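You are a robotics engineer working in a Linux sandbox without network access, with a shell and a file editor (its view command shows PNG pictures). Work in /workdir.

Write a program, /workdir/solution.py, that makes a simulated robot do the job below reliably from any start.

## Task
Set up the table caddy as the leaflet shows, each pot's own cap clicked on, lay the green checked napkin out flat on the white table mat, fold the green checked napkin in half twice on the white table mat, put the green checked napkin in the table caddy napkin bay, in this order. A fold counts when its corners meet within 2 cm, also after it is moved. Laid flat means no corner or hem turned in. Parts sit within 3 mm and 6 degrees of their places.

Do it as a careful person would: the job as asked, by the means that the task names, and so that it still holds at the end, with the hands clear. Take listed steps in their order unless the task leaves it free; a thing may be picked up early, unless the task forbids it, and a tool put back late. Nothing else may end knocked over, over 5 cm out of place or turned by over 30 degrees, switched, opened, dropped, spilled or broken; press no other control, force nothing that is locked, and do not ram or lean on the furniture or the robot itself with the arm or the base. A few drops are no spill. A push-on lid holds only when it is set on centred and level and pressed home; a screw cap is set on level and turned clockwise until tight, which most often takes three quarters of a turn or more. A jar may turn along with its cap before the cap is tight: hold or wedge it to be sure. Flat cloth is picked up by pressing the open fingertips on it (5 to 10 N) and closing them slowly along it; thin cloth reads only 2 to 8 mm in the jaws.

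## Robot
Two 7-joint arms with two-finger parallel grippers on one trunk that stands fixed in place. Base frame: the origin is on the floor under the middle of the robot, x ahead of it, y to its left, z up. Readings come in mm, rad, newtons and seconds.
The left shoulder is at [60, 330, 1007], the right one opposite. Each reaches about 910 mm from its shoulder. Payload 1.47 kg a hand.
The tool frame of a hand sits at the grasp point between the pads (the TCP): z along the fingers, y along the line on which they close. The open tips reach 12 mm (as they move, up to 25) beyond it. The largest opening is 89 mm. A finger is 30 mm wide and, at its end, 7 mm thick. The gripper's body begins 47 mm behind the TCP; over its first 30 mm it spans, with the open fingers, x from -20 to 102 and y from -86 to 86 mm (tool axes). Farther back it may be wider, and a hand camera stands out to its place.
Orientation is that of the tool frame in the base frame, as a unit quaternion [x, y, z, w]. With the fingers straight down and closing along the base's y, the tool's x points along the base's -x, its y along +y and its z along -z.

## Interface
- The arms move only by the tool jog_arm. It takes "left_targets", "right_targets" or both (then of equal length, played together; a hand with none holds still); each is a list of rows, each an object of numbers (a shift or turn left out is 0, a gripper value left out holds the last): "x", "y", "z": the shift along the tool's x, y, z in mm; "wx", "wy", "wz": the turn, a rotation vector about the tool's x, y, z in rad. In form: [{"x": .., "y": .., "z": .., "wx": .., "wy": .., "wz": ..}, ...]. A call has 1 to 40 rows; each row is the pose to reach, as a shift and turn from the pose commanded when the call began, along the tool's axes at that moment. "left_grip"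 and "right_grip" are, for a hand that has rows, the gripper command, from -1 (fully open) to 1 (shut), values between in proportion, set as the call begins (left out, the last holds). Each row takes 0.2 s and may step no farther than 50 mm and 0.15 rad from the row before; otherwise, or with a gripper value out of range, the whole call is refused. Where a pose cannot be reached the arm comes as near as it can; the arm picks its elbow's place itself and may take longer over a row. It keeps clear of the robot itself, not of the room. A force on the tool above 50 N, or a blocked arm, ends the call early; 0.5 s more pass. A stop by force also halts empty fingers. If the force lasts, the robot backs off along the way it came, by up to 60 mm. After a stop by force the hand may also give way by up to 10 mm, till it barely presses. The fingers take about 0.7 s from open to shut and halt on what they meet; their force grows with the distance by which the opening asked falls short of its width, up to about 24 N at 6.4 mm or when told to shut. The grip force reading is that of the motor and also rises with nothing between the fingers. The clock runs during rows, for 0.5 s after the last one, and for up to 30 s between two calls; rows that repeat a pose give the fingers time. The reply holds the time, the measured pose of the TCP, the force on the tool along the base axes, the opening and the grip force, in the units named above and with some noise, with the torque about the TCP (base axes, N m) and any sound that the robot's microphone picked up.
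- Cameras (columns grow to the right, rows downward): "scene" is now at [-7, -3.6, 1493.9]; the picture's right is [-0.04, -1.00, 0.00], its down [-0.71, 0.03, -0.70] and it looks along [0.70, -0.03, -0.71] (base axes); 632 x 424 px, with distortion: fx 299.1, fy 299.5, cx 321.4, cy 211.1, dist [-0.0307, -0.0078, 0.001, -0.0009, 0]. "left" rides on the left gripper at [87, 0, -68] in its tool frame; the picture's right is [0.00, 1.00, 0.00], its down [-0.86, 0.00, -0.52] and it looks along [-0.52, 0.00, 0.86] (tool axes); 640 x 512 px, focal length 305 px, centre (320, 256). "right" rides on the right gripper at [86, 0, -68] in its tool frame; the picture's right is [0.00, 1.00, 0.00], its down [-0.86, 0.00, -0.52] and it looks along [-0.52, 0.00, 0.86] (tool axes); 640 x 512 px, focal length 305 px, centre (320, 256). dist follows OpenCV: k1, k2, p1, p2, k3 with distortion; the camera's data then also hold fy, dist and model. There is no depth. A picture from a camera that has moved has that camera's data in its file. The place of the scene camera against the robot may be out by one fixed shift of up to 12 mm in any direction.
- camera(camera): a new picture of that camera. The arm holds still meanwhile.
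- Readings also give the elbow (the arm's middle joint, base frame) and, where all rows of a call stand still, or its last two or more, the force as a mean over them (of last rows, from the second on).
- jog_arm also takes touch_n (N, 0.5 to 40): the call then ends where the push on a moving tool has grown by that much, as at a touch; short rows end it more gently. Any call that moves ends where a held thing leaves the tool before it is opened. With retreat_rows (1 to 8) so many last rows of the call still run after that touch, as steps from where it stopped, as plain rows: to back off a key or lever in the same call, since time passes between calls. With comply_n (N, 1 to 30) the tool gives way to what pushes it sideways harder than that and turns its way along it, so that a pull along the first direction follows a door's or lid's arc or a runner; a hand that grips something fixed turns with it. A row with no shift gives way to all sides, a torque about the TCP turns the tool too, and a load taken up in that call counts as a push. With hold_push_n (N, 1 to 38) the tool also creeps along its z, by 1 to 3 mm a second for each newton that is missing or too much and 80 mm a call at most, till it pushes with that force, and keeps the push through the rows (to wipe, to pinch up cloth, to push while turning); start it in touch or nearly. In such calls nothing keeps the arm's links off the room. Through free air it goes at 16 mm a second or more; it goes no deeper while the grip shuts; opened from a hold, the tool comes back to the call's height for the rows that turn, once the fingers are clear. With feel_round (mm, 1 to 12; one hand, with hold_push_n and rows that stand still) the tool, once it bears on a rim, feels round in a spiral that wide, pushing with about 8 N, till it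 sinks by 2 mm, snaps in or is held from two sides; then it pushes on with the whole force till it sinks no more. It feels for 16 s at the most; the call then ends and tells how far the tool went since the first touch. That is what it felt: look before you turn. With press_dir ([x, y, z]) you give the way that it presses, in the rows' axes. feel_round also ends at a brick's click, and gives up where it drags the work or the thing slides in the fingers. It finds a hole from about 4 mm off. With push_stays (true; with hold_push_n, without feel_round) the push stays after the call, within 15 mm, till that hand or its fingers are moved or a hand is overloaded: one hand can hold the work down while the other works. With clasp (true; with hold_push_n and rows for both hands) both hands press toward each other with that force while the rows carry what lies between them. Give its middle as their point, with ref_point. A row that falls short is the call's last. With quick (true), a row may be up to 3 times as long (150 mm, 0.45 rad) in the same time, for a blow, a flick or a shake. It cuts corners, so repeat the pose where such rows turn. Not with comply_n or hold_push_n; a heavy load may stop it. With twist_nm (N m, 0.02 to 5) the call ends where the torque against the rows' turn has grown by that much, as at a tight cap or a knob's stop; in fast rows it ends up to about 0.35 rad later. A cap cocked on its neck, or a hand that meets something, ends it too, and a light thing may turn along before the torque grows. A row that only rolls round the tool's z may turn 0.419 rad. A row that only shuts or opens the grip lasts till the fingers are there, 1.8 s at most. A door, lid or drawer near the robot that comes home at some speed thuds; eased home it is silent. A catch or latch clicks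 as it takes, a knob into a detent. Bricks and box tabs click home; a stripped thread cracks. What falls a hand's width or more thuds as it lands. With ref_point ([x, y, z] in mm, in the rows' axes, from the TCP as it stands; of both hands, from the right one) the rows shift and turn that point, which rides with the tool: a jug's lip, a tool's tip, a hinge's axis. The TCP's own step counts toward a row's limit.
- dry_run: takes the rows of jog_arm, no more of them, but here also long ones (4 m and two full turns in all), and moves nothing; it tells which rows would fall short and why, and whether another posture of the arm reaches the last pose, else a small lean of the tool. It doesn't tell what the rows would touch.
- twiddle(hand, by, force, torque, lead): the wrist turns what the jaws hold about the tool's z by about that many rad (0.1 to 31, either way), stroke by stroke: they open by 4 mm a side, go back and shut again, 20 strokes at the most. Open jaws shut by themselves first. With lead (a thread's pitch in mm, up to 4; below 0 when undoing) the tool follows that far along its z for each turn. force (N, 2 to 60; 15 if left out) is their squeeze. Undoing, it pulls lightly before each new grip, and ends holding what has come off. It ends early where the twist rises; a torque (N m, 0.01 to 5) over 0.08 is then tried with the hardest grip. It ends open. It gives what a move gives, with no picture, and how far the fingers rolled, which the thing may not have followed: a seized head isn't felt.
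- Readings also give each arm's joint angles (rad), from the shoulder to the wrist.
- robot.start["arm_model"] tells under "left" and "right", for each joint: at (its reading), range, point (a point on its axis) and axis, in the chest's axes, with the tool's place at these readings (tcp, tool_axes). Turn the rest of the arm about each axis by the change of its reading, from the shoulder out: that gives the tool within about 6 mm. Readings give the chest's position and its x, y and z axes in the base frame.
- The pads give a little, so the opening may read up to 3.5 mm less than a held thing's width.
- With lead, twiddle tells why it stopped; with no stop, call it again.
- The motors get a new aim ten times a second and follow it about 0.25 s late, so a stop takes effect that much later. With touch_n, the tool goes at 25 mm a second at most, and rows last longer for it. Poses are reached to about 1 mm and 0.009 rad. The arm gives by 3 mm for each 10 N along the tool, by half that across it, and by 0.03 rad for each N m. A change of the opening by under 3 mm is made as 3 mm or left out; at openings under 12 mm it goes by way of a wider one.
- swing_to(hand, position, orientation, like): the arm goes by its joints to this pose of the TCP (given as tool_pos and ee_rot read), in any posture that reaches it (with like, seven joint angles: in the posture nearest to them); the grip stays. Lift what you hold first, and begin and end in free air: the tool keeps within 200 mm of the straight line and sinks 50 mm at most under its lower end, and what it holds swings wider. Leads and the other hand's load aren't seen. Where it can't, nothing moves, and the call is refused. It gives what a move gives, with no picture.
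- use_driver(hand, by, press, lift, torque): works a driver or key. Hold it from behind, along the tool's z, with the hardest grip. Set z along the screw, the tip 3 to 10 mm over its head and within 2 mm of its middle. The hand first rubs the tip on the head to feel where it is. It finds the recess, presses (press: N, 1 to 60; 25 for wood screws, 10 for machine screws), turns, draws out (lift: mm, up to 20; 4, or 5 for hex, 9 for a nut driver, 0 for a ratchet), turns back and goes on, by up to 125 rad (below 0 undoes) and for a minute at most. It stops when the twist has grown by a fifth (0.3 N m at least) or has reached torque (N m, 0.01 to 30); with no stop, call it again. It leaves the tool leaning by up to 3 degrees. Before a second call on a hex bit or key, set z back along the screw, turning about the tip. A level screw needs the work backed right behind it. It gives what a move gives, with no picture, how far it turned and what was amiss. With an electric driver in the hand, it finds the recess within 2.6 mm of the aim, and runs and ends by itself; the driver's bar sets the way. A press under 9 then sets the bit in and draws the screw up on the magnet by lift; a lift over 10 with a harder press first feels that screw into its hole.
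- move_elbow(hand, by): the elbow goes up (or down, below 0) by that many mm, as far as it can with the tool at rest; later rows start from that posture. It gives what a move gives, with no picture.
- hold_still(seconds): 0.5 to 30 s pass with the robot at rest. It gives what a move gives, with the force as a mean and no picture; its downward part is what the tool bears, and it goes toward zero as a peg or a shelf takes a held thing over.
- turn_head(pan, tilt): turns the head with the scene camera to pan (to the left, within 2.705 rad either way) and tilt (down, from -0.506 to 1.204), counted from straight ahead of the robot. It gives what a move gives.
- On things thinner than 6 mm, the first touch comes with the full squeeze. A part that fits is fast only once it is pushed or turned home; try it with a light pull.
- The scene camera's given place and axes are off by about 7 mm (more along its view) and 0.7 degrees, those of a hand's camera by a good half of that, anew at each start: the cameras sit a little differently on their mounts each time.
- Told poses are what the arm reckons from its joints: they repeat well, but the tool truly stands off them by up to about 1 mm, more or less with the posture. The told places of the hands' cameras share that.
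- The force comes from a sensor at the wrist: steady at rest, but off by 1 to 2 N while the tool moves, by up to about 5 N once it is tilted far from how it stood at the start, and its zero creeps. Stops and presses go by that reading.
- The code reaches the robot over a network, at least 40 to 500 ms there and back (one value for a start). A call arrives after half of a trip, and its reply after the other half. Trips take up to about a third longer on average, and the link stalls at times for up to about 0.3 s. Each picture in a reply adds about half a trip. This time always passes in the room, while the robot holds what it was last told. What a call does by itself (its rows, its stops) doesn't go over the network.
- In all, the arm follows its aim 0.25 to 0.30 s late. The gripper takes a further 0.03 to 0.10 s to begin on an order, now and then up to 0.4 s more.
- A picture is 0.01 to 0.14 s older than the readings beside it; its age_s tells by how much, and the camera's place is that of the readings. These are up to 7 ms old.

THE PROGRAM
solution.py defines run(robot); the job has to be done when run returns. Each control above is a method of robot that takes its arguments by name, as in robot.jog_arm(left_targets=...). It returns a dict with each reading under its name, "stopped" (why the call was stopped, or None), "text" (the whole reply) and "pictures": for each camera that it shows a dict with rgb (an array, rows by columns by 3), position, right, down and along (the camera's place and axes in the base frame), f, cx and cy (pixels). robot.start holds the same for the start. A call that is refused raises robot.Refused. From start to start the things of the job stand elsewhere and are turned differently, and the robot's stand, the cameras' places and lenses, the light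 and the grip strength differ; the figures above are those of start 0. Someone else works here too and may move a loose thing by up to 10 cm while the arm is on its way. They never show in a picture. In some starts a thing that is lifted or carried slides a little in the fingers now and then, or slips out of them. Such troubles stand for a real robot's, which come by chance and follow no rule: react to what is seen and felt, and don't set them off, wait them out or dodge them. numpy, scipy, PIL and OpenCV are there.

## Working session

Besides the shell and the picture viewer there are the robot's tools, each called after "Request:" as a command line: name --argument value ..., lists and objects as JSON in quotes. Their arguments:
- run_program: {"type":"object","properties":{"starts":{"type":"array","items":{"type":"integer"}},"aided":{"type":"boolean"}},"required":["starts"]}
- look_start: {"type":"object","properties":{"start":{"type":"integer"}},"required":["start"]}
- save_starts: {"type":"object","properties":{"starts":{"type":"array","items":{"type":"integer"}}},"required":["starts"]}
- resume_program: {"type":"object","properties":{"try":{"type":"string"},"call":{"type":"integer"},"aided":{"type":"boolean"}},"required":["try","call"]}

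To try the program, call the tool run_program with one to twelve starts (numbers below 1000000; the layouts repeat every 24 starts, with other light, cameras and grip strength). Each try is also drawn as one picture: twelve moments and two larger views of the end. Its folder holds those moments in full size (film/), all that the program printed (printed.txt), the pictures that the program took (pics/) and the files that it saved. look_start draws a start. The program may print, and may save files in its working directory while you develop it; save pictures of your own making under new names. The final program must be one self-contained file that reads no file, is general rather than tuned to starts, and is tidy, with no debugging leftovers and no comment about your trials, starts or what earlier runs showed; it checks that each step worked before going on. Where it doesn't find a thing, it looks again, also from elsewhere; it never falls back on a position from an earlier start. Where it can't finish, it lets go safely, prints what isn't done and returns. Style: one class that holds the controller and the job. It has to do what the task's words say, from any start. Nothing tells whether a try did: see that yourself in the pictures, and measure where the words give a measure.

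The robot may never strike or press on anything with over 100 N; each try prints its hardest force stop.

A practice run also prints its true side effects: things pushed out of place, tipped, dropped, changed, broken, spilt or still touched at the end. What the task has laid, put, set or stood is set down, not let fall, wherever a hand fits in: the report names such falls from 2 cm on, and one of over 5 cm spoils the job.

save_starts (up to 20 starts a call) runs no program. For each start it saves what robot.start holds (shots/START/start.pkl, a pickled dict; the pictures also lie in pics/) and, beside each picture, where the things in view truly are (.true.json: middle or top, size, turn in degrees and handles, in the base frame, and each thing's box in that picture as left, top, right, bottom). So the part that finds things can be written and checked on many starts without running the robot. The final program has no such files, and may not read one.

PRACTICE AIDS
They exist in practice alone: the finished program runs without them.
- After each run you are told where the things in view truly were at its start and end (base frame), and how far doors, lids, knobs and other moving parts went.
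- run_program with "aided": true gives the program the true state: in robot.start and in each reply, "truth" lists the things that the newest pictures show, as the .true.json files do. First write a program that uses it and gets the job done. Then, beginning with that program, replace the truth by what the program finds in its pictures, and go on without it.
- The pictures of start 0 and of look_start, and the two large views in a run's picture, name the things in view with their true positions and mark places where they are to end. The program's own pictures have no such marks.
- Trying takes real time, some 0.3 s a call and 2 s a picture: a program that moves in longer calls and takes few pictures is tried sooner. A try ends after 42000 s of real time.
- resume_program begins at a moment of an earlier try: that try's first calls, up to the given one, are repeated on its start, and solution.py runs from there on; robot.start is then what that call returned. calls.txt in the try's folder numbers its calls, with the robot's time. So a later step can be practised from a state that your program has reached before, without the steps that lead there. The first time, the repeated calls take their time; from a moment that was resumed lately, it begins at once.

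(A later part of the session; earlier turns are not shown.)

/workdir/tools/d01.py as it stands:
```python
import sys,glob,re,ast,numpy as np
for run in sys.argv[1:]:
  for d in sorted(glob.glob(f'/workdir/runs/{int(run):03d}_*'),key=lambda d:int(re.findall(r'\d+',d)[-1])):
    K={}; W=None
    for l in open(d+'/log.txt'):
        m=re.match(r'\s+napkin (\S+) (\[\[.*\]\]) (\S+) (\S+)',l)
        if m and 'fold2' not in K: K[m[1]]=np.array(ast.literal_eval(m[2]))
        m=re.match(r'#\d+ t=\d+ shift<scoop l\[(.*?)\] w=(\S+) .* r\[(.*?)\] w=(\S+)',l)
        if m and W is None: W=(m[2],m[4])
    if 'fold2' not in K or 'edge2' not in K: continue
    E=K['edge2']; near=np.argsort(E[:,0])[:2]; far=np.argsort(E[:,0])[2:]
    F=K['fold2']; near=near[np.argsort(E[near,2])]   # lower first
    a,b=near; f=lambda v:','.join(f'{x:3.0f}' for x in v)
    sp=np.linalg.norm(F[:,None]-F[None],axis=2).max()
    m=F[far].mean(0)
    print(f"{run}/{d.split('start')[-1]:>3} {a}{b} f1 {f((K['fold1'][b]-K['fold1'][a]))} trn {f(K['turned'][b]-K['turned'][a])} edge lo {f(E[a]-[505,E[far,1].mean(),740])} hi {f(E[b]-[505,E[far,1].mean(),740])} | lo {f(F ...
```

```bash
cd /workdir; cat src/g_napkin.py src/z_job.py
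```

```text
    # ------------------------------------------------------------------ laying the napkin flat

    def lane(self):
        """The y of the flat napkin's middle: as near the mat's as the caddy leaves room for."""
        middle, inward = self.caddy
        side = max((middle + depth * toward(inward) + 107 * toward(inward + 90))[1] for depth in (-40, 242))
        return max(self.mat[1] + 5, side + HALF + 12)

    def take_tip(self, outline):
        """Lift the napkin with the left hand by its likeliest corner; where it lies in layers, by the top one alone."""
        tips, inner = self.tips(outline), self.inner_point(outline)
        if self.loose_end is not None:
            tips.sort(key=lambda tip: gap(tip[0], self.loose_end))
        self.loose_end = None
        inside, opening = (32, PEEL_OPENING) if self.layered else (17.5, PINCH_OPENING)
        spots = [(tip - inside * toward(way), way - 30) for tip, way in tips] + [(inner, heading(inner - SHOULDER[LEFT][:2]))]
        self.park(RIGHT)
        for xy, yaw in spots:
            if xy[0] > self.edge + 20 and 0 < xy[1] < 430 and self.leans(LEFT, xy, yaw):
                self.pinch({LEFT: (xy, yaw)}, opening)
                return self.move({LEFT: [pose(xy - 45 * toward(yaw + 30), 900, self.at(LEFT)[3])]})
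        raise RuntimeError('the napkin is out of reach')

    def trail(self, twist):
        """Trail the napkin from the left hand over the mat, like a kite. Returns its outline and its tail."""
        x, y = self.mat - (75, 0)
        self.move({LEFT: [pose((x, y + dy), z, yaw + twist) for dy, z, yaw in
                          ((-150, 1180, 65), (-120, 1140, 65), (20, 1080, 65), (295, 770, 60))]})
        self.check_cloth([LEFT])
        _, outline = self.see_napkin(self.mat + (-55, 35))
        return outline, outline[np.linalg.norm(outline - self.at(LEFT)[:2], axis=1).argmax()]

    def open_out(self, outline, tail):
        """Hold the kite's far hem too and lay the napkin down away from the robot, which bares a second corner."""
        along = unit(self.walk(outline, tail, 90) - self.walk(outline, tail, 20))
        self.pinch({RIGHT: (self.walk(outline, tail, 88) + 15 * toward(heading(along) + 90), heading(along))}, 50)
        y, yaws = self.mat[1] + 60, (30, 10)
        self.carry_cloth([[moved(self.at(h), (-15, 0, 120)) for h in HANDS], self.abreast(610, y, 1050, 290, yaws)])
        apart = self.stretch(420) - 8
        self.carry_cloth([self.abreast(self.edge + dx, y + dy, z, apart, yaws) for dx, dy, z in
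                          ((-25, 0, 1010), (-25, 0, 950), (95, 0, 890), (275, 10, 805), (325, 10, 795))], 38)
        self.move({RIGHT: [moved(self.at(RIGHT), (-25, -10, 60))]}, 60, wait=1)

    def take_second_corner(self):
        _, outline = self.see_napkin(self.mat + (-25, 15))
        corner = outline[outline[:, 0].argmin()]
        if abs(gap(corner, self.at(LEFT)) - 300) > 80:
            raise RuntimeError('no second corner is bare')
        hem = heading(self.walk(outline, corner, -110) - self.walk(outline, corner, -20))
        self.pinch({RIGHT: (corner + 12 * toward(hem) + 23 * toward(hem - 90), hem)})
        self.hold_up({LEFT: (-60, -20, 150), RIGHT: (20, -60, 150)})

    def hold_up(self, lifts):
        """Lift the napkin by two corners and check by the hem between them that they are neighbours."""
        self.carry_cloth([[moved(self.at(h), lifts[h]) for h in HANDS], self.abreast(700, self.lane() + 25, 1085, 260, (90, 90))])
        if not 270 < self.stretch(350) < 340:
            raise RuntimeError('the napkin is not held by two neighbouring corners')

    def take_two_corners(self, outline):
        """Work a crumpled or folded napkin into both hands. The tail of a kite is always a corner."""
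        twists = []
        for _ in range(10):
            if not self.holds_cloth(LEFT):
                self.take_tip(outline)
                twists = [0] if self.layered else [0, 25]
            outline, tail = self.trail(twists.pop(0))
            length = gap(tail, self.at(LEFT))
            try:
                if length > NAPKIN + 7 and not self.layered:
                    self.open_out(outline, tail)
                    return self.take_second_corner()
            except RuntimeError as trouble:
                if not (self.holds_cloth(LEFT) and twists):
                    raise
                print('Trouble:', trouble)
            if length > NAPKIN - 33 and twists:
                self.withdraw(RIGHT)
                self.move({LEFT: [pose(self.mat + (-75, 150), 1120, 65)]})
            else:
                self.withdraw(LEFT)
                self.loose_end, self.layered = tail, length <= NAPKIN + 7 and not self.layered
        raise RuntimeError('the napkin would not open')

    def lies_across(self, outline):
        """Whether the napkin lies open, with its whole width across the table."""
        near, far = self.extremes(outline)
        width, depth = min(near[0, 1] - near[1, 1], far[0, 1] - far[1, 1]), (far - near)[:, 0].mean()
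        return self.is_rectangle(outline) and width > NAPKIN - 80 and depth > HALF + 35

    def see_across(self):
        """A picture and the outline of the napkin, which has to lie across the table's front."""
        pic, outline = self.see_napkin((self.edge + 150, self.lane()))
        if not self.lies_across(outline):
            raise RuntimeError('the napkin did not spread')
        return pic, outline

    def take_far_corners(self, outline):
        """Lift a napkin that lies across the table by its far corners."""
        near, far = self.extremes(outline)
        across, surplus = unit(far[0] - far[1]), far[:, 0].max() - self.edge - 235
        if surplus > 15:
            sides = {h: far[i] + 0.45 * (near[i] - far[i]) - 25 * SIDE[h] * across for i, h in enumerate(HANDS)}
            self.slide({h: (xy, xy - (surplus, 0)) for h, xy in sides.items()}, 0, {h: 0 for h in HANDS})
            self.park(LEFT)
        far = self.corners(*self.see_across())[0][1]
        across = unit(far[0] - far[1])
        self.pinch({h: (far[i] - 25 * toward(heading(across) - 90) + inset * across, heading(across))
                    for i, (h, inset) in enumerate(zip(HANDS, (-17, 23)))}, 40)
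        self.hold_up({h: (-40, 0, 150) for h in HANDS})

    def lay_toward_robot(self):
        """Lay the napkin down from two held corners and let these hang off the table's edge, where they straighten."""
        apart = gap(self.at(LEFT), self.at(RIGHT)) - 5

        def poses(*way):
            return [self.abreast(self.edge + dx, self.lane() + np.interp(dx, (0, 300), (-4, 25)), z, apart, (90, 90))
                    for dx, z in way]

        self.carry_cloth(poses((375, 1070), (372, 1052)), 25)
        self.carry_cloth(poses((255, 1000), (20, 775), (-10, 756)), 35)
        self.move(dict(zip(HANDS, zip(*poses((-38, 765), (-33, 830), (92, 900))))), 36, 30, wait=1)
        self.park(LEFT)

    def pull_onto_mat(self):
        far = self.extremes(self.see_across()[1])[1]
        across = unit(far[0] - far[1])
        ahead = toward(heading(across) - 90)
        goal = np.array([self.mat[0] - MAT / 2 + NAPKIN - 17, min(self.lane() + 8, self.mat[1] + 23)])
        half = gap(*far) / 2 - 22.5
        self.slide({h: (corner - 24 * (ahead + SIDE[h] * across), goal + (0, SIDE[h] * half))
                    for h, corner in zip(HANDS, far)}, 14, {h: 14 for h in HANDS})
        self.park(LEFT)

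    def fetch(self, outline):
        """Bring the napkin to the mat with the right hand; from the bay, by the top one of its loose corners."""
        spot, yaw = self.inner_point(outline), self.caddy[1]
        sides = np.array([toward(yaw), toward(yaw + 90)])
        if np.abs(sides @ (spot - self.bay())).max() < BAY / 2:
            inside = (outline - self.bay()) @ sides.T
            corner = inside[(inside @ (-1, 1)).argmax()]
            spot = self.bay() + np.clip(corner + (15, -33), (-76, -55), (76, 55)) @ sides
        self.pinch({RIGHT: (spot, yaw)}, PEEL_OPENING)
        self.lay_down(RIGHT)

    def lay_flat(self):
        """Lift the napkin by two corners, from wherever it lies, and lay it out on the mat."""
        if self.mat is None:
            self.find_mat()
        _, outline = self.see_napkin(self.mat + (0, 200))
        if self.inner_point(outline)[1] < 0:
            self.fetch(outline)
            _, outline = self.see_napkin(self.mat + (-80, 0))
        if self.lies_across(outline) and self.relays < 2:
            self.relays += 1
            self.take_far_corners(outline)
        else:
            self.relays = 0
            self.take_two_corners(outline)
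        self.layered = True
        self.lay_toward_robot()
        self.pull_onto_mat()
        self.inspect((self.mat[0], self.lane()), NAPKIN, NAPKIN, 18, 8.5)
        if np.abs(self.napkin - self.mat).max() > MAT / 2 + 20:
            raise RuntimeError('the napkin is not on the mat')

    # ------------------------------------------------------------------ folding it and putting it away

    def fold_once(self):
        """Lift the napkin by the middles of its sides, so that it hangs doubled, and lay it down so."""
        sides = self.napkin.mean(0)
        across = unit(sides[0] - sides[1])
        self.pinch({h: (side + inset * across + (2, 0), heading(across)) for h, side, inset in zip(HANDS, sides, (-20, 23))})
        apart = gap(self.at(LEFT), self.at(RIGHT))

        def poses(*way):
            return [[moved(q, (0, 0, 0, 0, lean)) for q in self.abreast(self.mat[0] + dx, self.lane() + 10, z, apart, (90, 90))]
                    for dx, z, lean in way]

        self.carry_cloth([[raised(self.at(h), 150) for h in HANDS]]
                         + poses((65, 915, 0), (55, 880, 0), (-55, 790, 30), (-145, 750, 30)), 28, 625)
        self.move(dict(zip(HANDS, zip(*poses((-180, 775, 30), (-185, 830, 30), (-115, 900, 0))))), 30, 25, wait=1)
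        self.park(LEFT)

    def turn_strip(self, y):
        """Slide the once folded napkin round till its right end points at the robot."""
        left, right = self.napkin.mean(0)
        start, goal = (left + right) / 2, np.array([self.edge + HALF + 25, y])
        half, way = gap(left, right) / 2 - 32, heading(left - right)
        paths = {LEFT: [], RIGHT: []}
        for share in np.linspace(0, 1, 10):
            middle = start + (goal - start) * (min(share * 4, 1), share) + (0, 35 * np.sin(np.pi * share))
            yaw = way * (1 - share)
            for hand, lean in ((LEFT, min(77 * share, 35) * toward(yaw)), (RIGHT, (0, 25))):
                paths[hand].append(self.standing(middle + SIDE[hand] * half * toward(yaw), yaw, lean))
        self.drag(paths)
        self.park(LEFT)

    def hang_over_edge(self, y):
        """Slide the strip till its near end hangs a little over the table's edge, square to it."""
        near, far = self.napkin
        across = unit(near[0] - near[1])
        half = gap(*near) / 2 - 22
        self.slide({h: (near[i] + 42 * unit(far[i] - near[i]) - 22 * SIDE[h] * across,
                        (self.edge - HEM_OVERHANG + 42, y + SIDE[h] * half)) for i, h in enumerate(HANDS)},
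                   0, {h: SIDE[h] * 90 for h in HANDS})
        self.park(LEFT)

    def fold_again(self):
        """Carry the strip's near corners, which hang over the table's edge, onto the far ones."""
        near, far = self.napkin
        styles = {h: (SPLAY[h], SIDE[h] * 90) for h in HANDS}
        self.scoop({h: (near[i][1] - 17 * SIDE[h], *styles[h]) for i, h in enumerate(HANDS)})
        ends = {h: np.array([far[i][0] - TAB_FALL, self.at(h)[1] + far[1][1] - near[1][1], TABLE + 22]) for i, h in enumerate(HANDS)}
        tilt = next((t for t in range(10, SCOOP_TILT) if all(
            self.posture(h, self.slanted(h, ends[h] + (12, 0, 0), t, *styles[h]))[0] < 622 for h in HANDS)), SCOOP_TILT)
        paths = {h: [self.slanted(h, ends[h] + (self.at(h)[:3] - ends[h]) * (1 - share, 1 - share, 0) + height * UP,
                                  SCOOP_TILT + (tilt - SCOOP_TILT) * min(share / 0.6, 1), *styles[h])
                     for share, height in ((0.12, 40), (0.36, 110), (0.54, 112), (0.88, 36), (1, 0))] for h in HANDS}
        self.move(paths, step=22, span=None)
        self.check_cloth(HANDS)
        self.move({h: [moved(paths[h][-1], shift) for shift in HEM_RELEASE] for h in HANDS}, 24, 20, 626, wait=3)
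        self.park(LEFT)

    def lift_folded(self):
        """Slide the twice folded napkin to the table's edge and lift it there by its crease."""
        near = self.napkin[0]
        grasp, y = near.mean(0) + 42 * toward(heading(near[0] - near[1]) - 90), self.lane() - 35
        self.slide({RIGHT: (grasp, (self.edge - CREASE_OVERHANG + 42, y))}, 0, {RIGHT: -90})
        self.inspect((self.edge + 80, y), HALF, HALF)
        self.scoop({RIGHT: (self.napkin[..., 1].mean(), SPLAY[RIGHT], 90)})
        self.move({RIGHT: self.crease_path((58, 832, 25), (123, 927, 0))}, step=25, span=635)

    def crease_path(self, *way):
        """Poses for the hand that holds the crease, each by its distance from the table's edge, height and tilt."""
        return [self.slanted(RIGHT, (self.edge + dx, self.at(RIGHT)[1], z), tilt, SPLAY[RIGHT], 90) for dx, z, tilt in way]

    def settle_fold(self):
        """Let the twice folded napkin hang from its crease, which evens its layers, and lay it back."""
        self.lift_folded()
        self.move({RIGHT: self.crease_path((255, 920, 25), (240, 882, 28), (150, 825, 38), (70, 763, 45))}, step=25, span=635)
        self.move({RIGHT: self.crease_path((45, 785, 45), (35, 870, 40))}, 30, 25, 635, wait=2)

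    def fold_twice(self):
        y = self.lane() - 35
        self.fold_once()
        self.inspect((self.mat[0] - 70, self.lane()), NAPKIN, HALF, 16, 18)
        self.turn_strip(y)
        self.inspect((self.edge + 190, y), HALF, NAPKIN)
        self.hang_over_edge(y)
        self.inspect((self.edge + 150, y), HALF, NAPKIN)
        self.fold_again()
        try:
            self.check_fold(*self.inspect((self.edge + 200, y), HALF, HALF), TABLE + 5, HALF + 10, 17.5)
        except RuntimeError as trouble:
            print('Trouble:', trouble)
            self.inspect((self.edge + 200, y), HALF, HALF)
            self.settle_fold()
            self.check_fold(*self.inspect((self.edge + 130, y), HALF, HALF), TABLE + 5, HALF + 14, 19)

    def over_bay(self, offset, z, tilt):
        """The right hand's pose that far left of the bay's middle, with the crease that it holds along the bay's side."""
        inward = self.caddy[1]
        return self.slanted(RIGHT, np.r_[self.bay() + offset * toward(inward + 90), z], -tilt, SPLAY[RIGHT], 90, inward - 90)

    def trail_into_bay(self):
        """Draw the hanging napkin over the mat and the caddy's side, so that it comes to lie flat in the bay."""
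        self.move({RIGHT: [self.over_bay(*way) for way in ((240, 975, 20), (270, 925, 25), (250, 895, 25), (170, 860, 25),
                                                           (90, 815, 28), (20, 790, 28), (-56, 768, 28))]}, step=25, span=635)
        self.check_cloth([RIGHT])
        self.move({RIGHT: [self.over_bay(-68, 795, 28), self.over_bay(-72, 880, 28)]}, 30, 25, 635, wait=2)

    def put_in_bay(self):
        """Trail the folded napkin by its crease over the caddy's side into the bay."""
        self.lift_folded()
        for offset, back in ((160, 115), (160, 200), (250, 115), (40, 30), (-150, 115)):
            self.move({RIGHT: [moved(self.over_bay(offset, 1000, 0), -back * toward(self.caddy[1]))]}, step=25, span=635)
            pic = self.look()
            if self.track_caddy(pic, 2) or self.find_caddy([pic], 3):
                break
        else:
            raise RuntimeError('the caddy was not found')
        self.trail_into_bay()
        pic, outline = self.inspect(self.bay(), HALF, HALF)
        self.check_fold(pic, outline, FLOOR + 6, HALF + 22, 21)
        if not (self.track_caddy(pic, 2) or self.find_caddy([pic], 3)):
            self.survey()
        sides = np.array([toward(self.caddy[1]), toward(self.caddy[1] + 90)])
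        if np.abs((outline - self.bay()) @ sides.T).max() > BAY / 2 + 4:
            raise RuntimeError('the napkin is not inside its bay')

    # ------------------------------------------------------------------ the job

    def let_go(self):
        """Set down what the hands hold and take them clear."""
        if self.carried and self.width(RIGHT) > 10:
            taken = self.carried[1]
            self.rise([RIGHT], 860)
            self.move({RIGHT: [pose(taken, 860, taken[3], taken[4:]), raised(taken, 18)]}, span=None)
            self.shift({RIGHT: -30 * UP}, 8, touch_n=4)
        self.carried = None
        for hand, other in (HANDS, HANDS[::-1]):
            if self.holds_cloth(hand) and self.at(hand)[2] > TABLE + 70:
                self.withdraw(other)
                self.lay_down(hand)
        self.shift({h: 0 * UP for h in HANDS}, grip=58)
        self.rise(HANDS, 880)
        self.park(LEFT)

    def attempt(self, step, tries, *args):
        """Do a step; if it goes wrong, let go and start it over from a new look."""
        troubles = []
        while len(troubles) < tries and sum('not found' in trouble for trouble in troubles) < 2:
            try:
                if troubles:
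                    self.let_go()
                return step(*args)
            except RuntimeError as trouble:
                print('Trouble:', trouble)
                troubles.append(str(trouble))
        raise RuntimeError('giving up')

    def set_up_caddy(self):
        self.park(LEFT)
        self.swing(RIGHT, self.view_from((660, -340, 1060), -70))
        self.attempt(self.survey, 2)
        if ('pot', 'white') in self.parts and ('pot', 'green') in self.parts:
            self.board_yaw = np.clip(heading(self.parts['pot', 'green'] - self.parts['pot', 'white']), -25, 25)
        for step in (self.put_pot, self.put_cap):
            for colour in COLOURS:
                self.attempt(step, 7, colour)
        self.park(RIGHT)

    def do_napkin(self):
        """Spread, fold and put away the napkin; whatever goes wrong, it is spread anew."""
        self.done = 1
        for step in (self.lay_flat, self.fold_twice, self.put_in_bay):
            step()
            self.done += 1

    def run(self):
        try:
            self.set_up_caddy()
            self.attempt(self.do_napkin, 10)
        except RuntimeError:
            print('Not done:', ', '.join(STEPS[self.done:]))
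            with suppress(RuntimeError):
                self.attempt(self.let_go, 2)
        else:
            print('Done.')


def run(robot):
    CaddyJob(robot).run()
```

Request:
run_program --starts '[117,118,119,120,121,122,123,124,125,126,127,128]' --aided true

```text
start 117: the program ran to its end; ended at 786 s after 346 calls; force stops 0; side effects: none; picture: runs/038_start117/film.png
truly, at the start (base frame, mm): wooden table caddy middle [723.0, -235.0, 756.0], turned -95.0 degrees; salt cellar middle [605.0, -418.0, 778.0], turned 180.0 degrees; pepper pot middle [675.0, -418.0, 778.0], turned 180.0 degrees; toothpick pot middle [745.0, -418.0, 778.0], turned 180.0 degrees; white pot cap middle [675.0, -488.0, 755.0], turned 180.0 degrees; red pot cap middle [745.0, -488.0, 755.0], turned 180.0 degrees; green pot cap middle [605.0, -488.0, 755.0], turned 180.0 degrees; green checked napkin middle [688.0, 350.0, 759.0], its own corners [[692.0, 364.0, 741.0], [604.0, 409.0, 741.0], [657.0, 300.0, 741.0], [834.0, 322.0, 741.0]], 25% lying open; white table mat top [735.0, 79.0, 740.0], turned -90.0 degrees; table caddy napkin bay top [756.0, -237.0, 746.0], turned -95.0 degrees
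truly, at the end (base frame, mm): wooden table caddy middle [723.0, -235.0, 756.0], turned -95.0 degrees; salt cellar middle [629.0, -160.0, 776.0], turned -96.0 degrees; pepper pot middle [624.0, -226.0, 776.0], turned -95.0 degrees; toothpick pot middle [618.0, -292.0, 776.0], turned -94.0 degrees; white pot cap middle [629.0, -160.0, 804.0], turned -94.0 degrees; red pot cap middle [624.0, -226.0, 804.0], turned -96.0 degrees; green pot cap middle [618.0, -292.0, 804.0], turned -97.0 degrees; green checked napkin middle [760.0, -240.0, 749.0], its own corners [[692.0, -153.0, 752.0], [695.0, -159.0, 760.0], [686.0, -160.0, 747.0], [693.0, -152.0, 751.0]], 26% lying open; white table mat top [735.0, 79.0, 740.0], turned -90.0 degrees; table caddy napkin bay top [756.0, -237.0, 746.0], turned -95.0 degrees; little grey board middle [675.0, -453.0, 744.0], turned -90.0 degrees; table caddy leaflet middle [1032.0, -123.0, 873.0], turned -104.0 degrees

start 118: the program ran to its end; ended at 1206 s after 549 calls; force stops 0; side effects: none; picture: runs/038_start118/film.png
truly, at the start (base frame, mm): wooden table caddy middle [706.0, -224.0, 756.0], turned -92.0 degrees; salt cellar middle [605.0, -418.0, 778.0], turned 180.0 degrees; pepper pot middle [675.0, -418.0, 778.0], turned 180.0 degrees; toothpick pot middle [745.0, -418.0, 778.0], turned 180.0 degrees; white pot cap middle [675.0, -488.0, 755.0], turned 180.0 degrees; red pot cap middle [745.0, -488.0, 755.0], turned 180.0 degrees; green pot cap middle [605.0, -488.0, 755.0], turned 180.0 degrees; green checked napkin middle [688.0, 350.0, 759.0], its own corners [[692.0, 364.0, 741.0], [604.0, 409.0, 741.0], [657.0, 300.0, 741.0], [834.0, 322.0, 741.0]], 25% lying open; white table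 mat top [735.0, 79.0, 740.0], turned -90.0 degrees; table caddy napkin bay top [739.0, -225.0, 746.0], turned -92.0 degrees
truly, at the end (base frame, mm): wooden table caddy middle [706.0, -223.0, 756.0], turned -92.0 degrees; salt cellar middle [609.0, -154.0, 776.0], turned 134.0 degrees; pepper pot middle [607.0, -220.0, 776.0], turned -93.0 degrees; toothpick pot middle [604.0, -286.0, 776.0], turned -92.0 degrees; white pot cap middle [609.0, -154.0, 804.0], turned -92.0 degrees; red pot cap middle [607.0, -220.0, 804.0], turned -3.0 degrees; green pot cap middle [604.0, -286.0, 804.0], turned -94.0 degrees; green checked napkin middle [620.0, 66.0, 736.0], its own corners [[479.0, 237.0, 709.0], [786.0, 218.0, 752.0], [771.0, -112.0, 741.0], [482.0, -86.0, 691.0]], 87% lying open; white table mat top [735.0, 79.0, 740.0], turned -90.0 degrees; table caddy napkin bay top [739.0, -225.0, 746.0], turned -92.0 degrees

start 119: the program ran to its end; ended at 823 s after 356 calls; force stops 0; side effects: green napkin is still touched; picture: runs/038_start119/film.png
truly, at the start (base frame, mm): wooden table caddy middle [719.0, -264.0, 756.0], turned -89.0 degrees; salt cellar middle [605.0, -418.0, 778.0], turned 180.0 degrees; pepper pot middle [675.0, -418.0, 778.0], turned 180.0 degrees; toothpick pot middle [745.0, -418.0, 778.0], turned 180.0 degrees; white pot cap middle [675.0, -488.0, 755.0], turned 180.0 degrees; red pot cap middle [745.0, -488.0, 755.0], turned 180.0 degrees; green pot cap middle [605.0, -488.0, 755.0], turned 180.0 degrees; green checked napkin middle [688.0, 350.0, 759.0], its own corners [[692.0, 364.0, 741.0], [604.0, 409.0, 741.0], [657.0, 300.0, 741.0], [834.0, 322.0, 741.0]], 25% lying open; white table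 mat top [735.0, 79.0, 740.0], turned -90.0 degrees; table caddy napkin bay top [752.0, -263.0, 746.0], turned -89.0 degrees
truly, at the end (base frame, mm): wooden table caddy middle [720.0, -266.0, 756.0], turned -91.0 degrees; salt cellar middle [622.0, -199.0, 776.0], turned -90.0 degrees; pepper pot middle [620.0, -265.0, 776.0], turned -90.0 degrees; toothpick pot middle [619.0, -331.0, 776.0], turned -88.0 degrees; white pot cap middle [622.0, -199.0, 804.0], turned -91.0 degrees; red pot cap middle [620.0, -265.0, 804.0], turned -91.0 degrees; green pot cap middle [619.0, -331.0, 804.0], turned -91.0 degrees; green checked napkin middle [648.0, 189.0, 752.0], its own corners [[698.0, 152.0, 752.0], [693.0, 146.0, 775.0], [695.0, 401.0, 741.0], [627.0, 113.0, 741.0]], 27% lying open; white table mat top [735.0, 79.0, 740.0], turned -90.0 degrees; table caddy napkin bay top [753.0, -267.0, 746.0], turned -91.0 degrees

start 120: the program ran to its end; ended at 768 s after 359 calls; force stops 0; side effects: green napkin is still touched; picture: runs/038_start120/film.png
truly, at the start (base frame, mm): wooden table caddy middle [688.0, -230.0, 756.0], turned -96.0 degrees; salt cellar middle [579.0, -414.0, 778.0], turned 173.0 degrees; pepper pot middle [648.0, -422.0, 778.0], turned 173.0 degrees; toothpick pot middle [718.0, -430.0, 778.0], turned 173.0 degrees; white pot cap middle [640.0, -492.0, 755.0], turned 173.0 degrees; red pot cap middle [709.0, -500.0, 755.0], turned 173.0 degrees; green pot cap middle [570.0, -484.0, 755.0], turned 173.0 degrees; green checked napkin middle [688.0, 350.0, 759.0], its own corners [[692.0, 364.0, 741.0], [604.0, 409.0, 741.0], [657.0, 300.0, 741.0], [834.0, 322.0, 741.0]], 25% lying open; white table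 mat top [735.0, 79.0, 740.0], turned -90.0 degrees; table caddy napkin bay top [721.0, -233.0, 746.0], turned -96.0 degrees
truly, at the end (base frame, mm): wooden table caddy middle [688.0, -230.0, 756.0], turned -96.0 degrees; salt cellar middle [595.0, -154.0, 776.0], turned -97.0 degrees; pepper pot middle [589.0, -219.0, 776.0], turned -95.0 degrees; toothpick pot middle [582.0, -285.0, 776.0], turned -96.0 degrees; white pot cap middle [595.0, -154.0, 804.0], turned -96.0 degrees; red pot cap middle [589.0, -219.0, 804.0], turned -96.0 degrees; green pot cap middle [582.0, -285.0, 804.0], turned -97.0 degrees; green checked napkin middle [659.0, 241.0, 753.0], its own corners [[678.0, 168.0, 746.0], [700.0, 50.0, 748.0], [653.0, 264.0, 741.0], [678.0, 365.0, 743.0]], 40% lying open; white table mat top [735.0, 79.0, 740.0], turned -90.0 degrees; table caddy napkin bay top [721.0, -233.0, 746.0], turned -96.0 degrees

start 121: the program ran to its end; ended at 857 s after 362 calls; force stops 0; side effects: green napkin is still touched; picture: runs/038_start121/film.png
truly, at the start (base frame, mm): wooden table caddy middle [696.0, -240.0, 756.0], turned -78.0 degrees; salt cellar middle [605.0, -418.0, 778.0], turned 180.0 degrees; pepper pot middle [675.0, -418.0, 778.0], turned 180.0 degrees; toothpick pot middle [745.0, -418.0, 778.0], turned 180.0 degrees; white pot cap middle [675.0, -488.0, 755.0], turned 180.0 degrees; red pot cap middle [745.0, -488.0, 755.0], turned 180.0 degrees; green pot cap middle [605.0, -488.0, 755.0], turned 180.0 degrees; green checked napkin middle [688.0, 350.0, 759.0], its own corners [[692.0, 364.0, 741.0], [604.0, 409.0, 741.0], [657.0, 300.0, 741.0], [834.0, 322.0, 741.0]], 25% lying open; white table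 mat top [735.0, 79.0, 740.0], turned -90.0 degrees; table caddy napkin bay top [728.0, -233.0, 746.0], turned -78.0 degrees
truly, at the end (base frame, mm): wooden table caddy middle [697.0, -240.0, 756.0], turned -78.0 degrees; salt cellar middle [586.0, -195.0, 776.0], turned -78.0 degrees; pepper pot middle [599.0, -259.0, 776.0], turned -157.0 degrees; toothpick pot middle [612.0, -324.0, 776.0], turned -79.0 degrees; white pot cap middle [586.0, -195.0, 804.0], turned -79.0 degrees; red pot cap middle [599.0, -259.0, 804.0], turned -78.0 degrees; green pot cap middle [612.0, -324.0, 804.0], turned -80.0 degrees; green checked napkin middle [575.0, -102.0, 935.0], its own corners [[487.0, -86.0, 872.0], [495.0, -79.0, 875.0], [496.0, -115.0, 879.0], [481.0, -113.0, 874.0]], 7% lying open; white table mat top [735.0, 79.0, 740.0], turned -90.0 degrees; table caddy napkin bay top [729.0, -233.0, 746.0], turned -78.0 degrees

start 122: the program ran to its end; ended at 718 s after 341 calls; force stops 1, the hardest at 52 N; side effects: none; picture: runs/038_start122/film.png
truly, at the start (base frame, mm): wooden table caddy middle [729.0, -226.0, 756.0], turned -98.0 degrees; salt cellar middle [620.0, -430.0, 778.0], turned -173.0 degrees; pepper pot middle [689.0, -422.0, 778.0], turned -173.0 degrees; toothpick pot middle [759.0, -414.0, 778.0], turned -173.0 degrees; white pot cap middle [697.0, -491.0, 755.0], turned -173.0 degrees; red pot cap middle [767.0, -483.0, 755.0], turned -173.0 degrees; green pot cap middle [628.0, -499.0, 755.0], turned -173.0 degrees; green checked napkin middle [688.0, 350.0, 759.0], its own corners [[692.0, 364.0, 741.0], [604.0, 409.0, 741.0], [657.0, 300.0, 741.0], [834.0, 322.0, 741.0]], 25% lying open; white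 table mat top [735.0, 79.0, 740.0], turned -90.0 degrees; table caddy napkin bay top [762.0, -231.0, 746.0], turned -98.0 degrees
truly, at the end (base frame, mm): wooden table caddy middle [730.0, -226.0, 756.0], turned -98.0 degrees; salt cellar middle [642.0, -147.0, 776.0], turned -100.0 degrees; pepper pot middle [632.0, -211.0, 776.0], turned -98.0 degrees; toothpick pot middle [622.0, -277.0, 776.0], turned -99.0 degrees; white pot cap middle [642.0, -147.0, 804.0], turned -98.0 degrees; red pot cap middle [632.0, -211.0, 804.0], turned -100.0 degrees; green pot cap middle [622.0, -277.0, 804.0], turned -100.0 degrees; green checked napkin middle [761.0, -226.0, 750.0], its own corners [[696.0, -135.0, 750.0], [691.0, -143.0, 747.0], [698.0, -130.0, 749.0], [699.0, -132.0, 750.0]], 26% lying open; white table mat top [735.0, 79.0, 740.0], turned -90.0 degrees; table caddy napkin bay top [763.0, -231.0, 746.0], turned -98.0 degrees; little grey board middle [694.0, -456.0, 744.0], turned -83.0 degrees

start 123: the program ran to its end; ended at 782 s after 372 calls; force stops 0; side effects: none; picture: runs/038_start123/film.png
truly, at the start (base frame, mm): wooden table caddy middle [700.0, -219.0, 756.0], turned -100.0 degrees; salt cellar middle [574.0, -427.0, 778.0], turned -173.0 degrees; pepper pot middle [644.0, -418.0, 778.0], turned -173.0 degrees; toothpick pot middle [713.0, -410.0, 778.0], turned -173.0 degrees; white pot cap middle [652.0, -488.0, 755.0], turned -173.0 degrees; red pot cap middle [722.0, -479.0, 755.0], turned -173.0 degrees; green pot cap middle [583.0, -496.0, 755.0], turned -173.0 degrees; green checked napkin middle [688.0, 350.0, 759.0], its own corners [[692.0, 364.0, 741.0], [604.0, 409.0, 741.0], [657.0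, 300.0, 741.0], [834.0, 322.0, 741.0]], 25% lying open; white table mat top [735.0, 79.0, 740.0], turned -90.0 degrees; table caddy napkin bay top [733.0, -225.0, 746.0], turned -100.0 degrees
truly, at the end (base frame, mm): wooden table caddy middle [701.0, -219.0, 756.0], turned -100.0 degrees; salt cellar middle [615.0, -136.0, 776.0], turned -100.0 degrees; pepper pot middle [603.0, -201.0, 776.0], turned -100.0 degrees; toothpick pot middle [591.0, -266.0, 776.0], turned -100.0 degrees; white pot cap middle [615.0, -136.0, 804.0], turned -100.0 degrees; red pot cap middle [603.0, -201.0, 804.0], turned -100.0 degrees; green pot cap middle [591.0, -266.0, 804.0], turned -101.0 degrees; green checked napkin middle [571.0, 54.0, 743.0], its own corners [[640.0, -37.0, 741.0], [629.0, -34.0, 741.0], [644.0, -12.0, 746.0], [645.0, -35.0, 741.0]], 26% lying open; white table mat top [735.0, 79.0, 740.0], turned -90.0 degrees; table caddy napkin bay top [733.0, -225.0, 746.0], turned -100.0 degrees

start 124: the program ran to its end; ended at 806 s after 326 calls; force stops 0; side effects: none; picture: runs/038_start124/film.png
truly, at the start (base frame, mm): wooden table caddy middle [713.0, -215.0, 756.0], turned -83.0 degrees; salt cellar middle [606.0, -400.0, 778.0], turned 166.0 degrees; pepper pot middle [673.0, -417.0, 778.0], turned 166.0 degrees; toothpick pot middle [741.0, -434.0, 778.0], turned 166.0 degrees; white pot cap middle [656.0, -485.0, 755.0], turned 166.0 degrees; red pot cap middle [724.0, -502.0, 755.0], turned 166.0 degrees; green pot cap middle [589.0, -468.0, 755.0], turned 166.0 degrees; green checked napkin middle [688.0, 350.0, 759.0], its own corners [[692.0, 364.0, 741.0], [604.0, 409.0, 741.0], [657.0, 300.0, 741.0],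 [834.0, 322.0, 741.0]], 25% lying open; white table mat top [735.0, 79.0, 740.0], turned -90.0 degrees; table caddy napkin bay top [746.0, -210.0, 746.0], turned -83.0 degrees
truly, at the end (base frame, mm): wooden table caddy middle [713.0, -214.0, 756.0], turned -83.0 degrees; salt cellar middle [606.0, -162.0, 776.0], turned -79.0 degrees; pepper pot middle [614.0, -227.0, 776.0], turned -83.0 degrees; toothpick pot middle [623.0, -293.0, 776.0], turned -84.0 degrees; white pot cap middle [606.0, -162.0, 804.0], turned -82.0 degrees; red pot cap middle [614.0, -227.0, 804.0], turned -83.0 degrees; green pot cap middle [623.0, -293.0, 804.0], turned -82.0 degrees; green checked napkin middle [565.0, 51.0, 743.0], its own corners [[629.0, -28.0, 742.0], [627.0, -28.0, 741.0], [606.0, -15.0, 777.0], [661.0, -20.0, 749.0]], 27% lying open; white table mat top [735.0, 79.0, 740.0], turned -90.0 degrees; table caddy napkin bay top [746.0, -210.0, 746.0], turned -83.0 degrees

start 125: the program ran to its end; ended at 797 s after 342 calls; force stops 0; side effects: green napkin is still touched; picture: runs/038_start125/film.png
truly, at the start (base frame, mm): wooden table caddy middle [733.0, -249.0, 756.0], turned -90.0 degrees; salt cellar middle [605.0, -418.0, 778.0], turned 180.0 degrees; pepper pot middle [675.0, -418.0, 778.0], turned 180.0 degrees; toothpick pot middle [745.0, -418.0, 778.0], turned 180.0 degrees; white pot cap middle [675.0, -488.0, 755.0], turned -180.0 degrees; red pot cap middle [745.0, -488.0, 755.0], turned -180.0 degrees; green pot cap middle [605.0, -488.0, 755.0], turned -180.0 degrees; green checked napkin middle [688.0, 351.0, 759.0], its own corners [[692.0, 364.0, 741.0], [603.0, 409.0, 741.0], [656.0, 300.0, 741.0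], [834.0, 322.0, 741.0]], 25% lying open; white table mat top [735.0, 79.0, 740.0], turned -90.0 degrees; table caddy napkin bay top [766.0, -250.0, 746.0], turned -90.0 degrees; little grey board middle [675.0, -453.0, 744.0], turned -90.0 degrees
truly, at the end (base frame, mm): wooden table caddy middle [734.0, -249.0, 756.0], turned -90.0 degrees; salt cellar middle [634.0, -183.0, 776.0], turned -91.0 degrees; pepper pot middle [634.0, -248.0, 776.0], turned -90.0 degrees; toothpick pot middle [633.0, -315.0, 776.0], turned -91.0 degrees; white pot cap middle [634.0, -183.0, 804.0], turned -90.0 degrees; red pot cap middle [634.0, -248.0, 804.0], turned -90.0 degrees; green pot cap middle [633.0, -315.0, 804.0], turned -91.0 degrees; green checked napkin middle [650.0, -90.0, 934.0], its own corners [[581.0, -102.0, 859.0], [583.0, -80.0, 858.0], [578.0, -86.0, 850.0], [576.0, -98.0, 848.0]], 6% lying open; white table mat top [735.0, 79.0, 740.0], turned -90.0 degrees; table caddy napkin bay top [767.0, -250.0, 746.0], turned -90.0 degrees; table caddy leaflet middle [1040.0, -73.0, 873.0], turned -92.0 degrees

start 126: the program ran to its end; ended at 792 s after 354 calls; force stops 0; side effects: none; picture: runs/038_start126/film.png
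truly, at the start (base frame, mm): wooden table caddy middle [692.0, -217.0, 756.0], turned -82.0 degrees; salt cellar middle [600.0, -424.0, 778.0], turned -178.0 degrees; pepper pot middle [670.0, -422.0, 778.0], turned -178.0 degrees; toothpick pot middle [740.0, -420.0, 778.0], turned -178.0 degrees; white pot cap middle [672.0, -492.0, 755.0], turned -178.0 degrees; red pot cap middle [742.0, -490.0, 755.0], turned -178.0 degrees; green pot cap middle [602.0, -494.0, 755.0], turned -178.0 degrees; green checked napkin middle [688.0, 350.0, 759.0], its own corners [[692.0, 364.0, 741.0], [604.0, 409.0, 741.0], [657.0, 300.0, 741.0], [834.0, 322.0, 741.0]], 25% lying open; white table mat top [735.0, 79.0, 740.0], turned -90.0 degrees; table caddy napkin bay top [725.0, -213.0, 746.0], turned -82.0 degrees
truly, at the end (base frame, mm): wooden table caddy middle [692.0, -217.0, 756.0], turned -82.0 degrees; salt cellar middle [584.0, -165.0, 776.0], turned -82.0 degrees; pepper pot middle [593.0, -230.0, 776.0], turned -82.0 degrees; toothpick pot middle [602.0, -296.0, 776.0], turned -80.0 degrees; white pot cap middle [584.0, -165.0, 804.0], turned -81.0 degrees; red pot cap middle [593.0, -230.0, 804.0], turned -83.0 degrees; green pot cap middle [602.0, -296.0, 804.0], turned -84.0 degrees; green checked napkin middle [664.0, 94.0, 742.0], its own corners [[741.0, -77.0, 741.0], [741.0, 255.0, 741.0], [739.0, 265.0, 741.0], [742.0, -68.0, 741.0]], 50% lying open; white table mat top [735.0, 79.0, 740.0], turned -90.0 degrees; table caddy napkin bay top [725.0, -212.0, 746.0], turned -82.0 degrees

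start 127: the program ran to its end; ended at 772 s after 370 calls; force stops 0; side effects: none; picture: runs/038_start127/film.png
truly, at the start (base frame, mm): wooden table caddy middle [702.0, -218.0, 756.0], turned -71.0 degrees; salt cellar middle [603.0, -422.0, 778.0], turned -176.0 degrees; pepper pot middle [673.0, -418.0, 778.0], turned -176.0 degrees; toothpick pot middle [743.0, -413.0, 778.0], turned -176.0 degrees; white pot cap middle [678.0, -487.0, 755.0], turned -176.0 degrees; red pot cap middle [748.0, -483.0, 755.0], turned -176.0 degrees; green pot cap middle [608.0, -492.0, 755.0], turned -176.0 degrees; green checked napkin middle [688.0, 350.0, 759.0], its own corners [[692.0, 364.0, 741.0], [604.0, 409.0, 741.0], [657.0, 300.0, 741.0], [834.0, 322.0, 741.0]], 25% lying open; white table mat top [735.0, 79.0, 740.0], turned -90.0 degrees; table caddy napkin bay top [733.0, -208.0, 746.0], turned -71.0 degrees
truly, at the end (base frame, mm): wooden table caddy middle [702.0, -218.0, 756.0], turned -71.0 degrees; salt cellar middle [587.0, -188.0, 776.0], turned -61.0 degrees; pepper pot middle [607.0, -250.0, 776.0], turned -71.0 degrees; toothpick pot middle [629.0, -313.0, 776.0], turned -71.0 degrees; white pot cap middle [587.0, -188.0, 804.0], turned -71.0 degrees; red pot cap middle [607.0, -250.0, 804.0], turned -72.0 degrees; green pot cap middle [629.0, -313.0, 804.0], turned -72.0 degrees; green checked napkin middle [694.0, 70.0, 742.0], its own corners [[858.0, -9.0, 755.0], [851.0, 14.0, 756.0], [528.0, -3.0, 743.0], [536.0, 2.0, 746.0]], 51% lying open; white table mat top [735.0, 79.0, 740.0], turned -90.0 degrees; table caddy napkin bay top [733.0, -208.0, 746.0], turned -71.0 degrees

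start 128: the program ran to its end; ended at 823 s after 365 calls; force stops 0; side effects: green napkin is still touched; picture: runs/038_start128/film.png
truly, at the start (base frame, mm): wooden table caddy middle [725.0, -229.0, 756.0], turned -82.0 degrees; salt cellar middle [621.0, -428.0, 778.0], turned -172.0 degrees; pepper pot middle [691.0, -419.0, 778.0], turned -172.0 degrees; toothpick pot middle [760.0, -409.0, 778.0], turned -172.0 degrees; white pot cap middle [700.0, -488.0, 755.0], turned -172.0 degrees; red pot cap middle [770.0, -478.0, 755.0], turned -172.0 degrees; green pot cap middle [631.0, -498.0, 755.0], turned -172.0 degrees; green checked napkin middle [688.0, 350.0, 759.0], its own corners [[692.0, 364.0, 741.0], [604.0, 409.0, 741.0], [657.0, 300.0, 741.0], [834.0, 322.0, 741.0]], 25% lying open; white table mat top [735.0, 79.0, 740.0], turned -90.0 degrees; table caddy napkin bay top [758.0, -224.0, 746.0], turned -82.0 degrees
truly, at the end (base frame, mm): wooden table caddy middle [726.0, -227.0, 756.0], turned -82.0 degrees; salt cellar middle [618.0, -176.0, 776.0], turned -83.0 degrees; pepper pot middle [627.0, -242.0, 776.0], turned -82.0 degrees; toothpick pot middle [637.0, -307.0, 776.0], turned -70.0 degrees; white pot cap middle [618.0, -176.0, 804.0], turned -79.0 degrees; red pot cap middle [627.0, -241.0, 804.0], turned -83.0 degrees; green pot cap middle [637.0, -307.0, 804.0], turned -84.0 degrees; green checked napkin middle [651.0, 244.0, 759.0], its own corners [[711.0, 365.0, 742.0], [590.0, 152.0, 746.0], [717.0, 123.0, 753.0], [692.0, 270.0, 744.0]], 24% lying open; white table mat top [735.0, 79.0, 740.0], turned -90.0 degrees; table caddy napkin bay top [759.0, -223.0, 746.0], turned -82.0 degrees
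```

```bash
cd /workdir; python3 tools/story.py 38 2>&1 | cut -c1-400 | head -150
```

```text
117 k395 s308 laid27=84 flat28=323 fold129=11 fold232=16 end35=17 DONE 
   ROUND k315 k354 s291 laid45=82 flat46=319 fold147=12 fold250=18
118 [SLIP #14 carry] [SLIP #100 carry] [EMPTY #132 grip] [SLIP #177 carry] k405 s309 laid75=84 flat76=325 fold177=6 fold280=10 end83=10 DONE 
   ROUND k259 k300 k289 k196 k351 k397 s306 laid97=88 flat98=313 [SHAPE #517] s294
119 k392 s306 laid26=85 flat27=326 fold128=4 fold231=10 end34=8 DONE 
   ROUND k293 k347 s336 laid44=41 [the napkin did not spread #276 look_down] k401 k272 k305 k355 s244 [NEIGH #350]
120 k392 s309 laid26=84 flat27=327 fold128=10 fold231=12 [MEET #180] fold232=12 fold234=8 [MEET #198] [SLIP #211 trail] k231 k300 k292 k318 k293 k344 k345 [EMPTY #339 pinch] k328
121 [SLIP #26 carry] k406 s308 laid32=84 flat33=326 fold134=5 fold237=11 end40=17 [MEET #226] k337 k390 s304 laid50=88 flat51=324 fold152=18 fold255=25
122 k390 s305 laid26=86 flat27=328 fold128=6 fold231=7 end34=10 DONE 
   ROUND k262 k401 s297 laid44=85 flat45=323 fold146=7 fold249=23 end52=15 DONE
123 k384 s313 laid27=85 flat28=324 fold129=10 fold232=8 end35=10 DONE 
   ROUND k254 k331 k320 k351 k384 s297 laid48=88 flat49=326 fold150=29 fold253=32
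124 k416 s308 laid26=83 flat27=325 fold128=7 fold231=15 end34=18 DONE 
   ROUND k356 k415 s311 laid44=88 flat45=311 fold146=6 fold249=61 [MEET #316] fold250=61
125 k404 s307 laid27=85 flat28=326 fold129=4 fold232=16 end35=15 DONE 
   ROUND k292 k371 s287 laid45=87 flat46=326 fold147=20 fold250=21
126 k415 s305 laid26=85 flat27=328 fold128=7 fold231=9 end34=10 DONE 
   ROUND [EMPTY #217 pinch] [EMPTY #235 pinch] k249 k238 k264 k426 s297 laid55=89 flat56=321
127 k339 k380 s302 laid27=86 flat28=327 fold129=4 fold232=12 end35=9 DONE 
   ROUND k282 k307 k309 k359 k300 k272 k395 s296 laid50=88 flat51=323 fold152=24
128 k395 s309 laid27=84 flat28=326 fold129=8 fold232=9 end35=14 DONE 
   ROUND k338 k361 s350 [NEIGH #269] k344 s351 [NEIGH #293] k310 k298 k291 k316 k281
```

```bash
cd /workdir; python3 tools/shear.py 38 2>&1 | cut -c1-220; python3 tools/d01.py 38 2>&1 | cut -c1-220
```

```text
38 117  -2.5  -0.5  -2.0   3.0  -4.0   4.0   0.0   4.0  -3.0   4.0  -3.0  -2.0   4.0
38 118  -3.4  -5.5   2.0  -2.0  -9.0  -2.0  -2.0   1.0   0.0  -4.0  -4.0   4.0   3.0
38 119  -4.9  -7.0   2.0  -4.0 -10.0  -2.0  -2.0   1.0   2.0  -2.0  -4.0   6.0  -2.0
38 120  -4.9  -7.0   2.0  -5.0  -9.0  -3.0  -2.0   1.0   0.0  -3.0  -5.0  12.0   2.0
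38 121  -5.4  -4.5  -1.0  -2.0  -7.0  -4.0  -2.0   3.0   2.0  -8.0  -8.0   7.0   0.0
38 122  -2.5   0.0  -2.5   0.0   0.0   0.0   0.0   4.0   2.0  -2.0  -4.0   4.0  -3.0
38 123   2.1  -3.5   5.5  -5.0  -2.0   4.0   6.0   8.0   2.0   4.0   0.0   2.0  -3.0
38 124  -7.4  -7.0  -0.5  -5.0  -9.0  -4.0  -3.0   6.0   2.0  -7.0  -5.0  13.0   4.0
38 125  -3.4  -4.5   1.0  -3.0  -6.0  -3.0   0.0   2.0   1.0  -4.0  -3.0  15.0   5.0
38 126  -6.9  -5.5  -1.5  -5.0  -6.0  -6.0  -2.0   3.0   3.0  -8.0  -6.0   6.0  -2.0
38 127  -2.5   0.5  -3.0  -2.0   3.0  -3.0   1.0   3.0   1.0  -4.0  -4.0   8.0  -1.0
38 128  -4.0  -2.0  -2.0   0.0  -4.0   0.0   2.0   3.0   0.0  -4.0  -5.0   9.0   2.0
shear uy vx dyR dyL | f1yR f1yL f1xR f1xL | trn edge f2x f2y
[-3.82 -3.88  0.   -2.5  -5.25 -1.58 -0.33  3.25  1.   -3.17 -4.25  7.    0.75]
[2.37 2.65 2.42 2.43 3.85 2.96 2.39 2.01 1.53 3.76 1.83 4.62 2.8 ]
[[ 0.81  0.5   0.25  0.52  0.37  1.    0.71  0.47 -0.54  0.94  0.73 -0.66 -0.06]
 [ 0.88  0.52  0.3   0.13  0.64  0.71  1.    0.59 -0.07  0.65  0.72 -0.32 -0.32]
 [-0.49 -0.45 -0.   -0.5  -0.29 -0.66 -0.32 -0.26  0.32 -0.62 -0.32  1.    0.39]]
38/117 01 f1   4,  4,  9 trn   4, -2,  9 edge lo -21, 11,-12 hi -24,  9, -2 | lo   2,  4, 15 hi  -0,  8,  1 far   1,  1 mv   0, -0 = 16 2.0 2.0
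38/118 01 f1   1, -2,  6 trn  -4,  1,  6 edge lo -18, -6, -6 hi -22, -5, -3 | lo   0,  5,  3 hi   4,  8,  0 far  -3,  0 mv  -2, -4 = 10 2.1 2.1
38/119 01 f1   1, -2,  3 trn  -2, -1,  3 edge lo -17,  0, -5 hi -21, -1, -3 | lo   2,  4,  2 hi   8,  2,  0 far  -3, -2 mv   0,  0 = 10 2.4 2.0
38/120 01 f1   1, -3,  9 trn  -3, -2,  9 edge lo -16,  1, -5 hi -21, -2, -1 | lo  -9, -2,  3 hi   3, -0,  1 far  -2, -1 mv   1,  0 = 12 11.2 2.0
38/121 10 f1  -3,  4, -2 trn   8, -3, -1 edge lo -25,  2, -8 hi -17, -2, -8 | lo  10, -5,  0 hi   3, -5,  1 far  -2, -4 mv   2, -0 = 11 2.0 2.0
38/122 01 f1   4,  0,  5 trn  -2, -3,  5 edge lo -17, -2, -7 hi -21, -4, -3 | lo   0,  6,  2 hi   4,  3,  1 far   1,  2 mv  -1, -1 = 7 2.3 2.0
38/123 01 f1   8,  4,  5 trn   4, -7,  5 edge lo -20,  4, -9 hi -20, -2,  3 | lo   3,  4,  2 hi   5,  0,  1 far  -6,  3 mv   0, -0 = 8 1.9 1.9
38/124 10 f1  -6,  4,  0 trn   7,  5,  0 edge lo -19,-23, -7 hi -14,-18, -6 | lo  12,  6,  1 hi  -2,  2,  2 far  -3, -2 mv  -2, -1 = 15 10.8 1.9
38/125 10 f1  -2,  3, -1 trn   4,  1, -1 edge lo -21, -6, -5 hi -18, -4, -5 | lo   8,  2,  1 hi  -7, -4,  3 far   0, -1 mv   0,  0 = 16 2.4 2.1
38/126 10 f1  -3,  6, -2 trn   8,  3, -2 edge lo -23,  2, -6 hi -17,  4, -5 | lo   7,  4,  0 hi   1,  6,  2 far  -2, -3 mv  -0, -1 = 9 1.9 1.9
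38/127 10 f1  -3,  3,  0 trn   4,  3,  0 edge lo -22, -6,-11 hi -18, -2, -9 | lo  10,  4,  2 hi   2,  5,  4 far  -1,  2 mv   3,  0 = 12 2.0 2.0
38/128 01 f1   3,  0,  7 trn  -4,  5,  7 edge lo -19, -4, -8 hi -24, -0, -7 | lo  -5, -2,  2 hi   4,  0,  2 far   0, -2 mv  13,  2 = 9 2.2 2.2
```

```bash
cd /workdir
mkdir -p old/src38; cp src/*.py old/src38/; cat tools/folds.py; python3 tools/folds.py fold2 36 37 38 2>&1 | cut -c1-200
```

```text
import sys,glob,re,numpy as np,cv2
sys.path.insert(0,'/workdir/tools'); import offline as O
tag=sys.argv[1]; rows=[]; last={}
mr=cv2.minAreaRect
def spy(r): last['rim']=r; return mr(r)
for run in sys.argv[2:]:
  for f in sorted(glob.glob(f'/workdir/runs/{int(run):03d}_*/p*_{tag}.pkl')):
    j=O.job(); pic,t=O.pic(j,f)
    if t is None: continue
    K=np.array(t['own_corners']); D=np.linalg.norm(K[:,None]-K[None],axis=2)
    key=min(max(D[0,1],D[2,3]),max(D[0,3],D[1,2])) if tag=='fold1' else D.max()
    if key>60: continue
    o,hid=j.green_outline(pic); cv2.minAreaRect=spy
    try: j.check_fold(pic,o,752 if tag=='end' else 745,999,99)
    except RuntimeError: pass
    cv2.minAreaRect=mr; rim=last['rim']; box=mr(rim); P=cv2.boxPoints(box); cuts=np.linalg.norm(P[:,None]-rim,axis=2).min(1)
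    rows.append((key,f"{key:.0f}:{min(box[1]):.0f}x{max(box[1]):.0f}c{cuts.max():.0f}"))
print(' '.join(r for k,r in sorted(rows)))
7:167x172c13 8:166x170c7 8:170x170c10 8:172x190c18 9:167x171c9 9:170x170c8 9:170x171c8 9:170x173c12 9:169x170c8 10:170x171c8 10:168x172c8 11:169x170c6 11:170x175c11 12:170x171c6 12:167x171c9 12:168x17
```

```bash
cd /workdir; python3 tools/folds.py end 31 36 37 38 2>&1 | cut -c1-200
```

```text
8:170x172c7 9:171x174c8 9:171x172c7 9:173x174c9 9:172x173c8 10:173x175c8 10:173x177c10 10:172x178c9 10:171x174c8 10:172x173c7 10:172x175c9 10:173x175c14 10:179x182c14 11:172x172c7 11:174x174c7 12:172x
```

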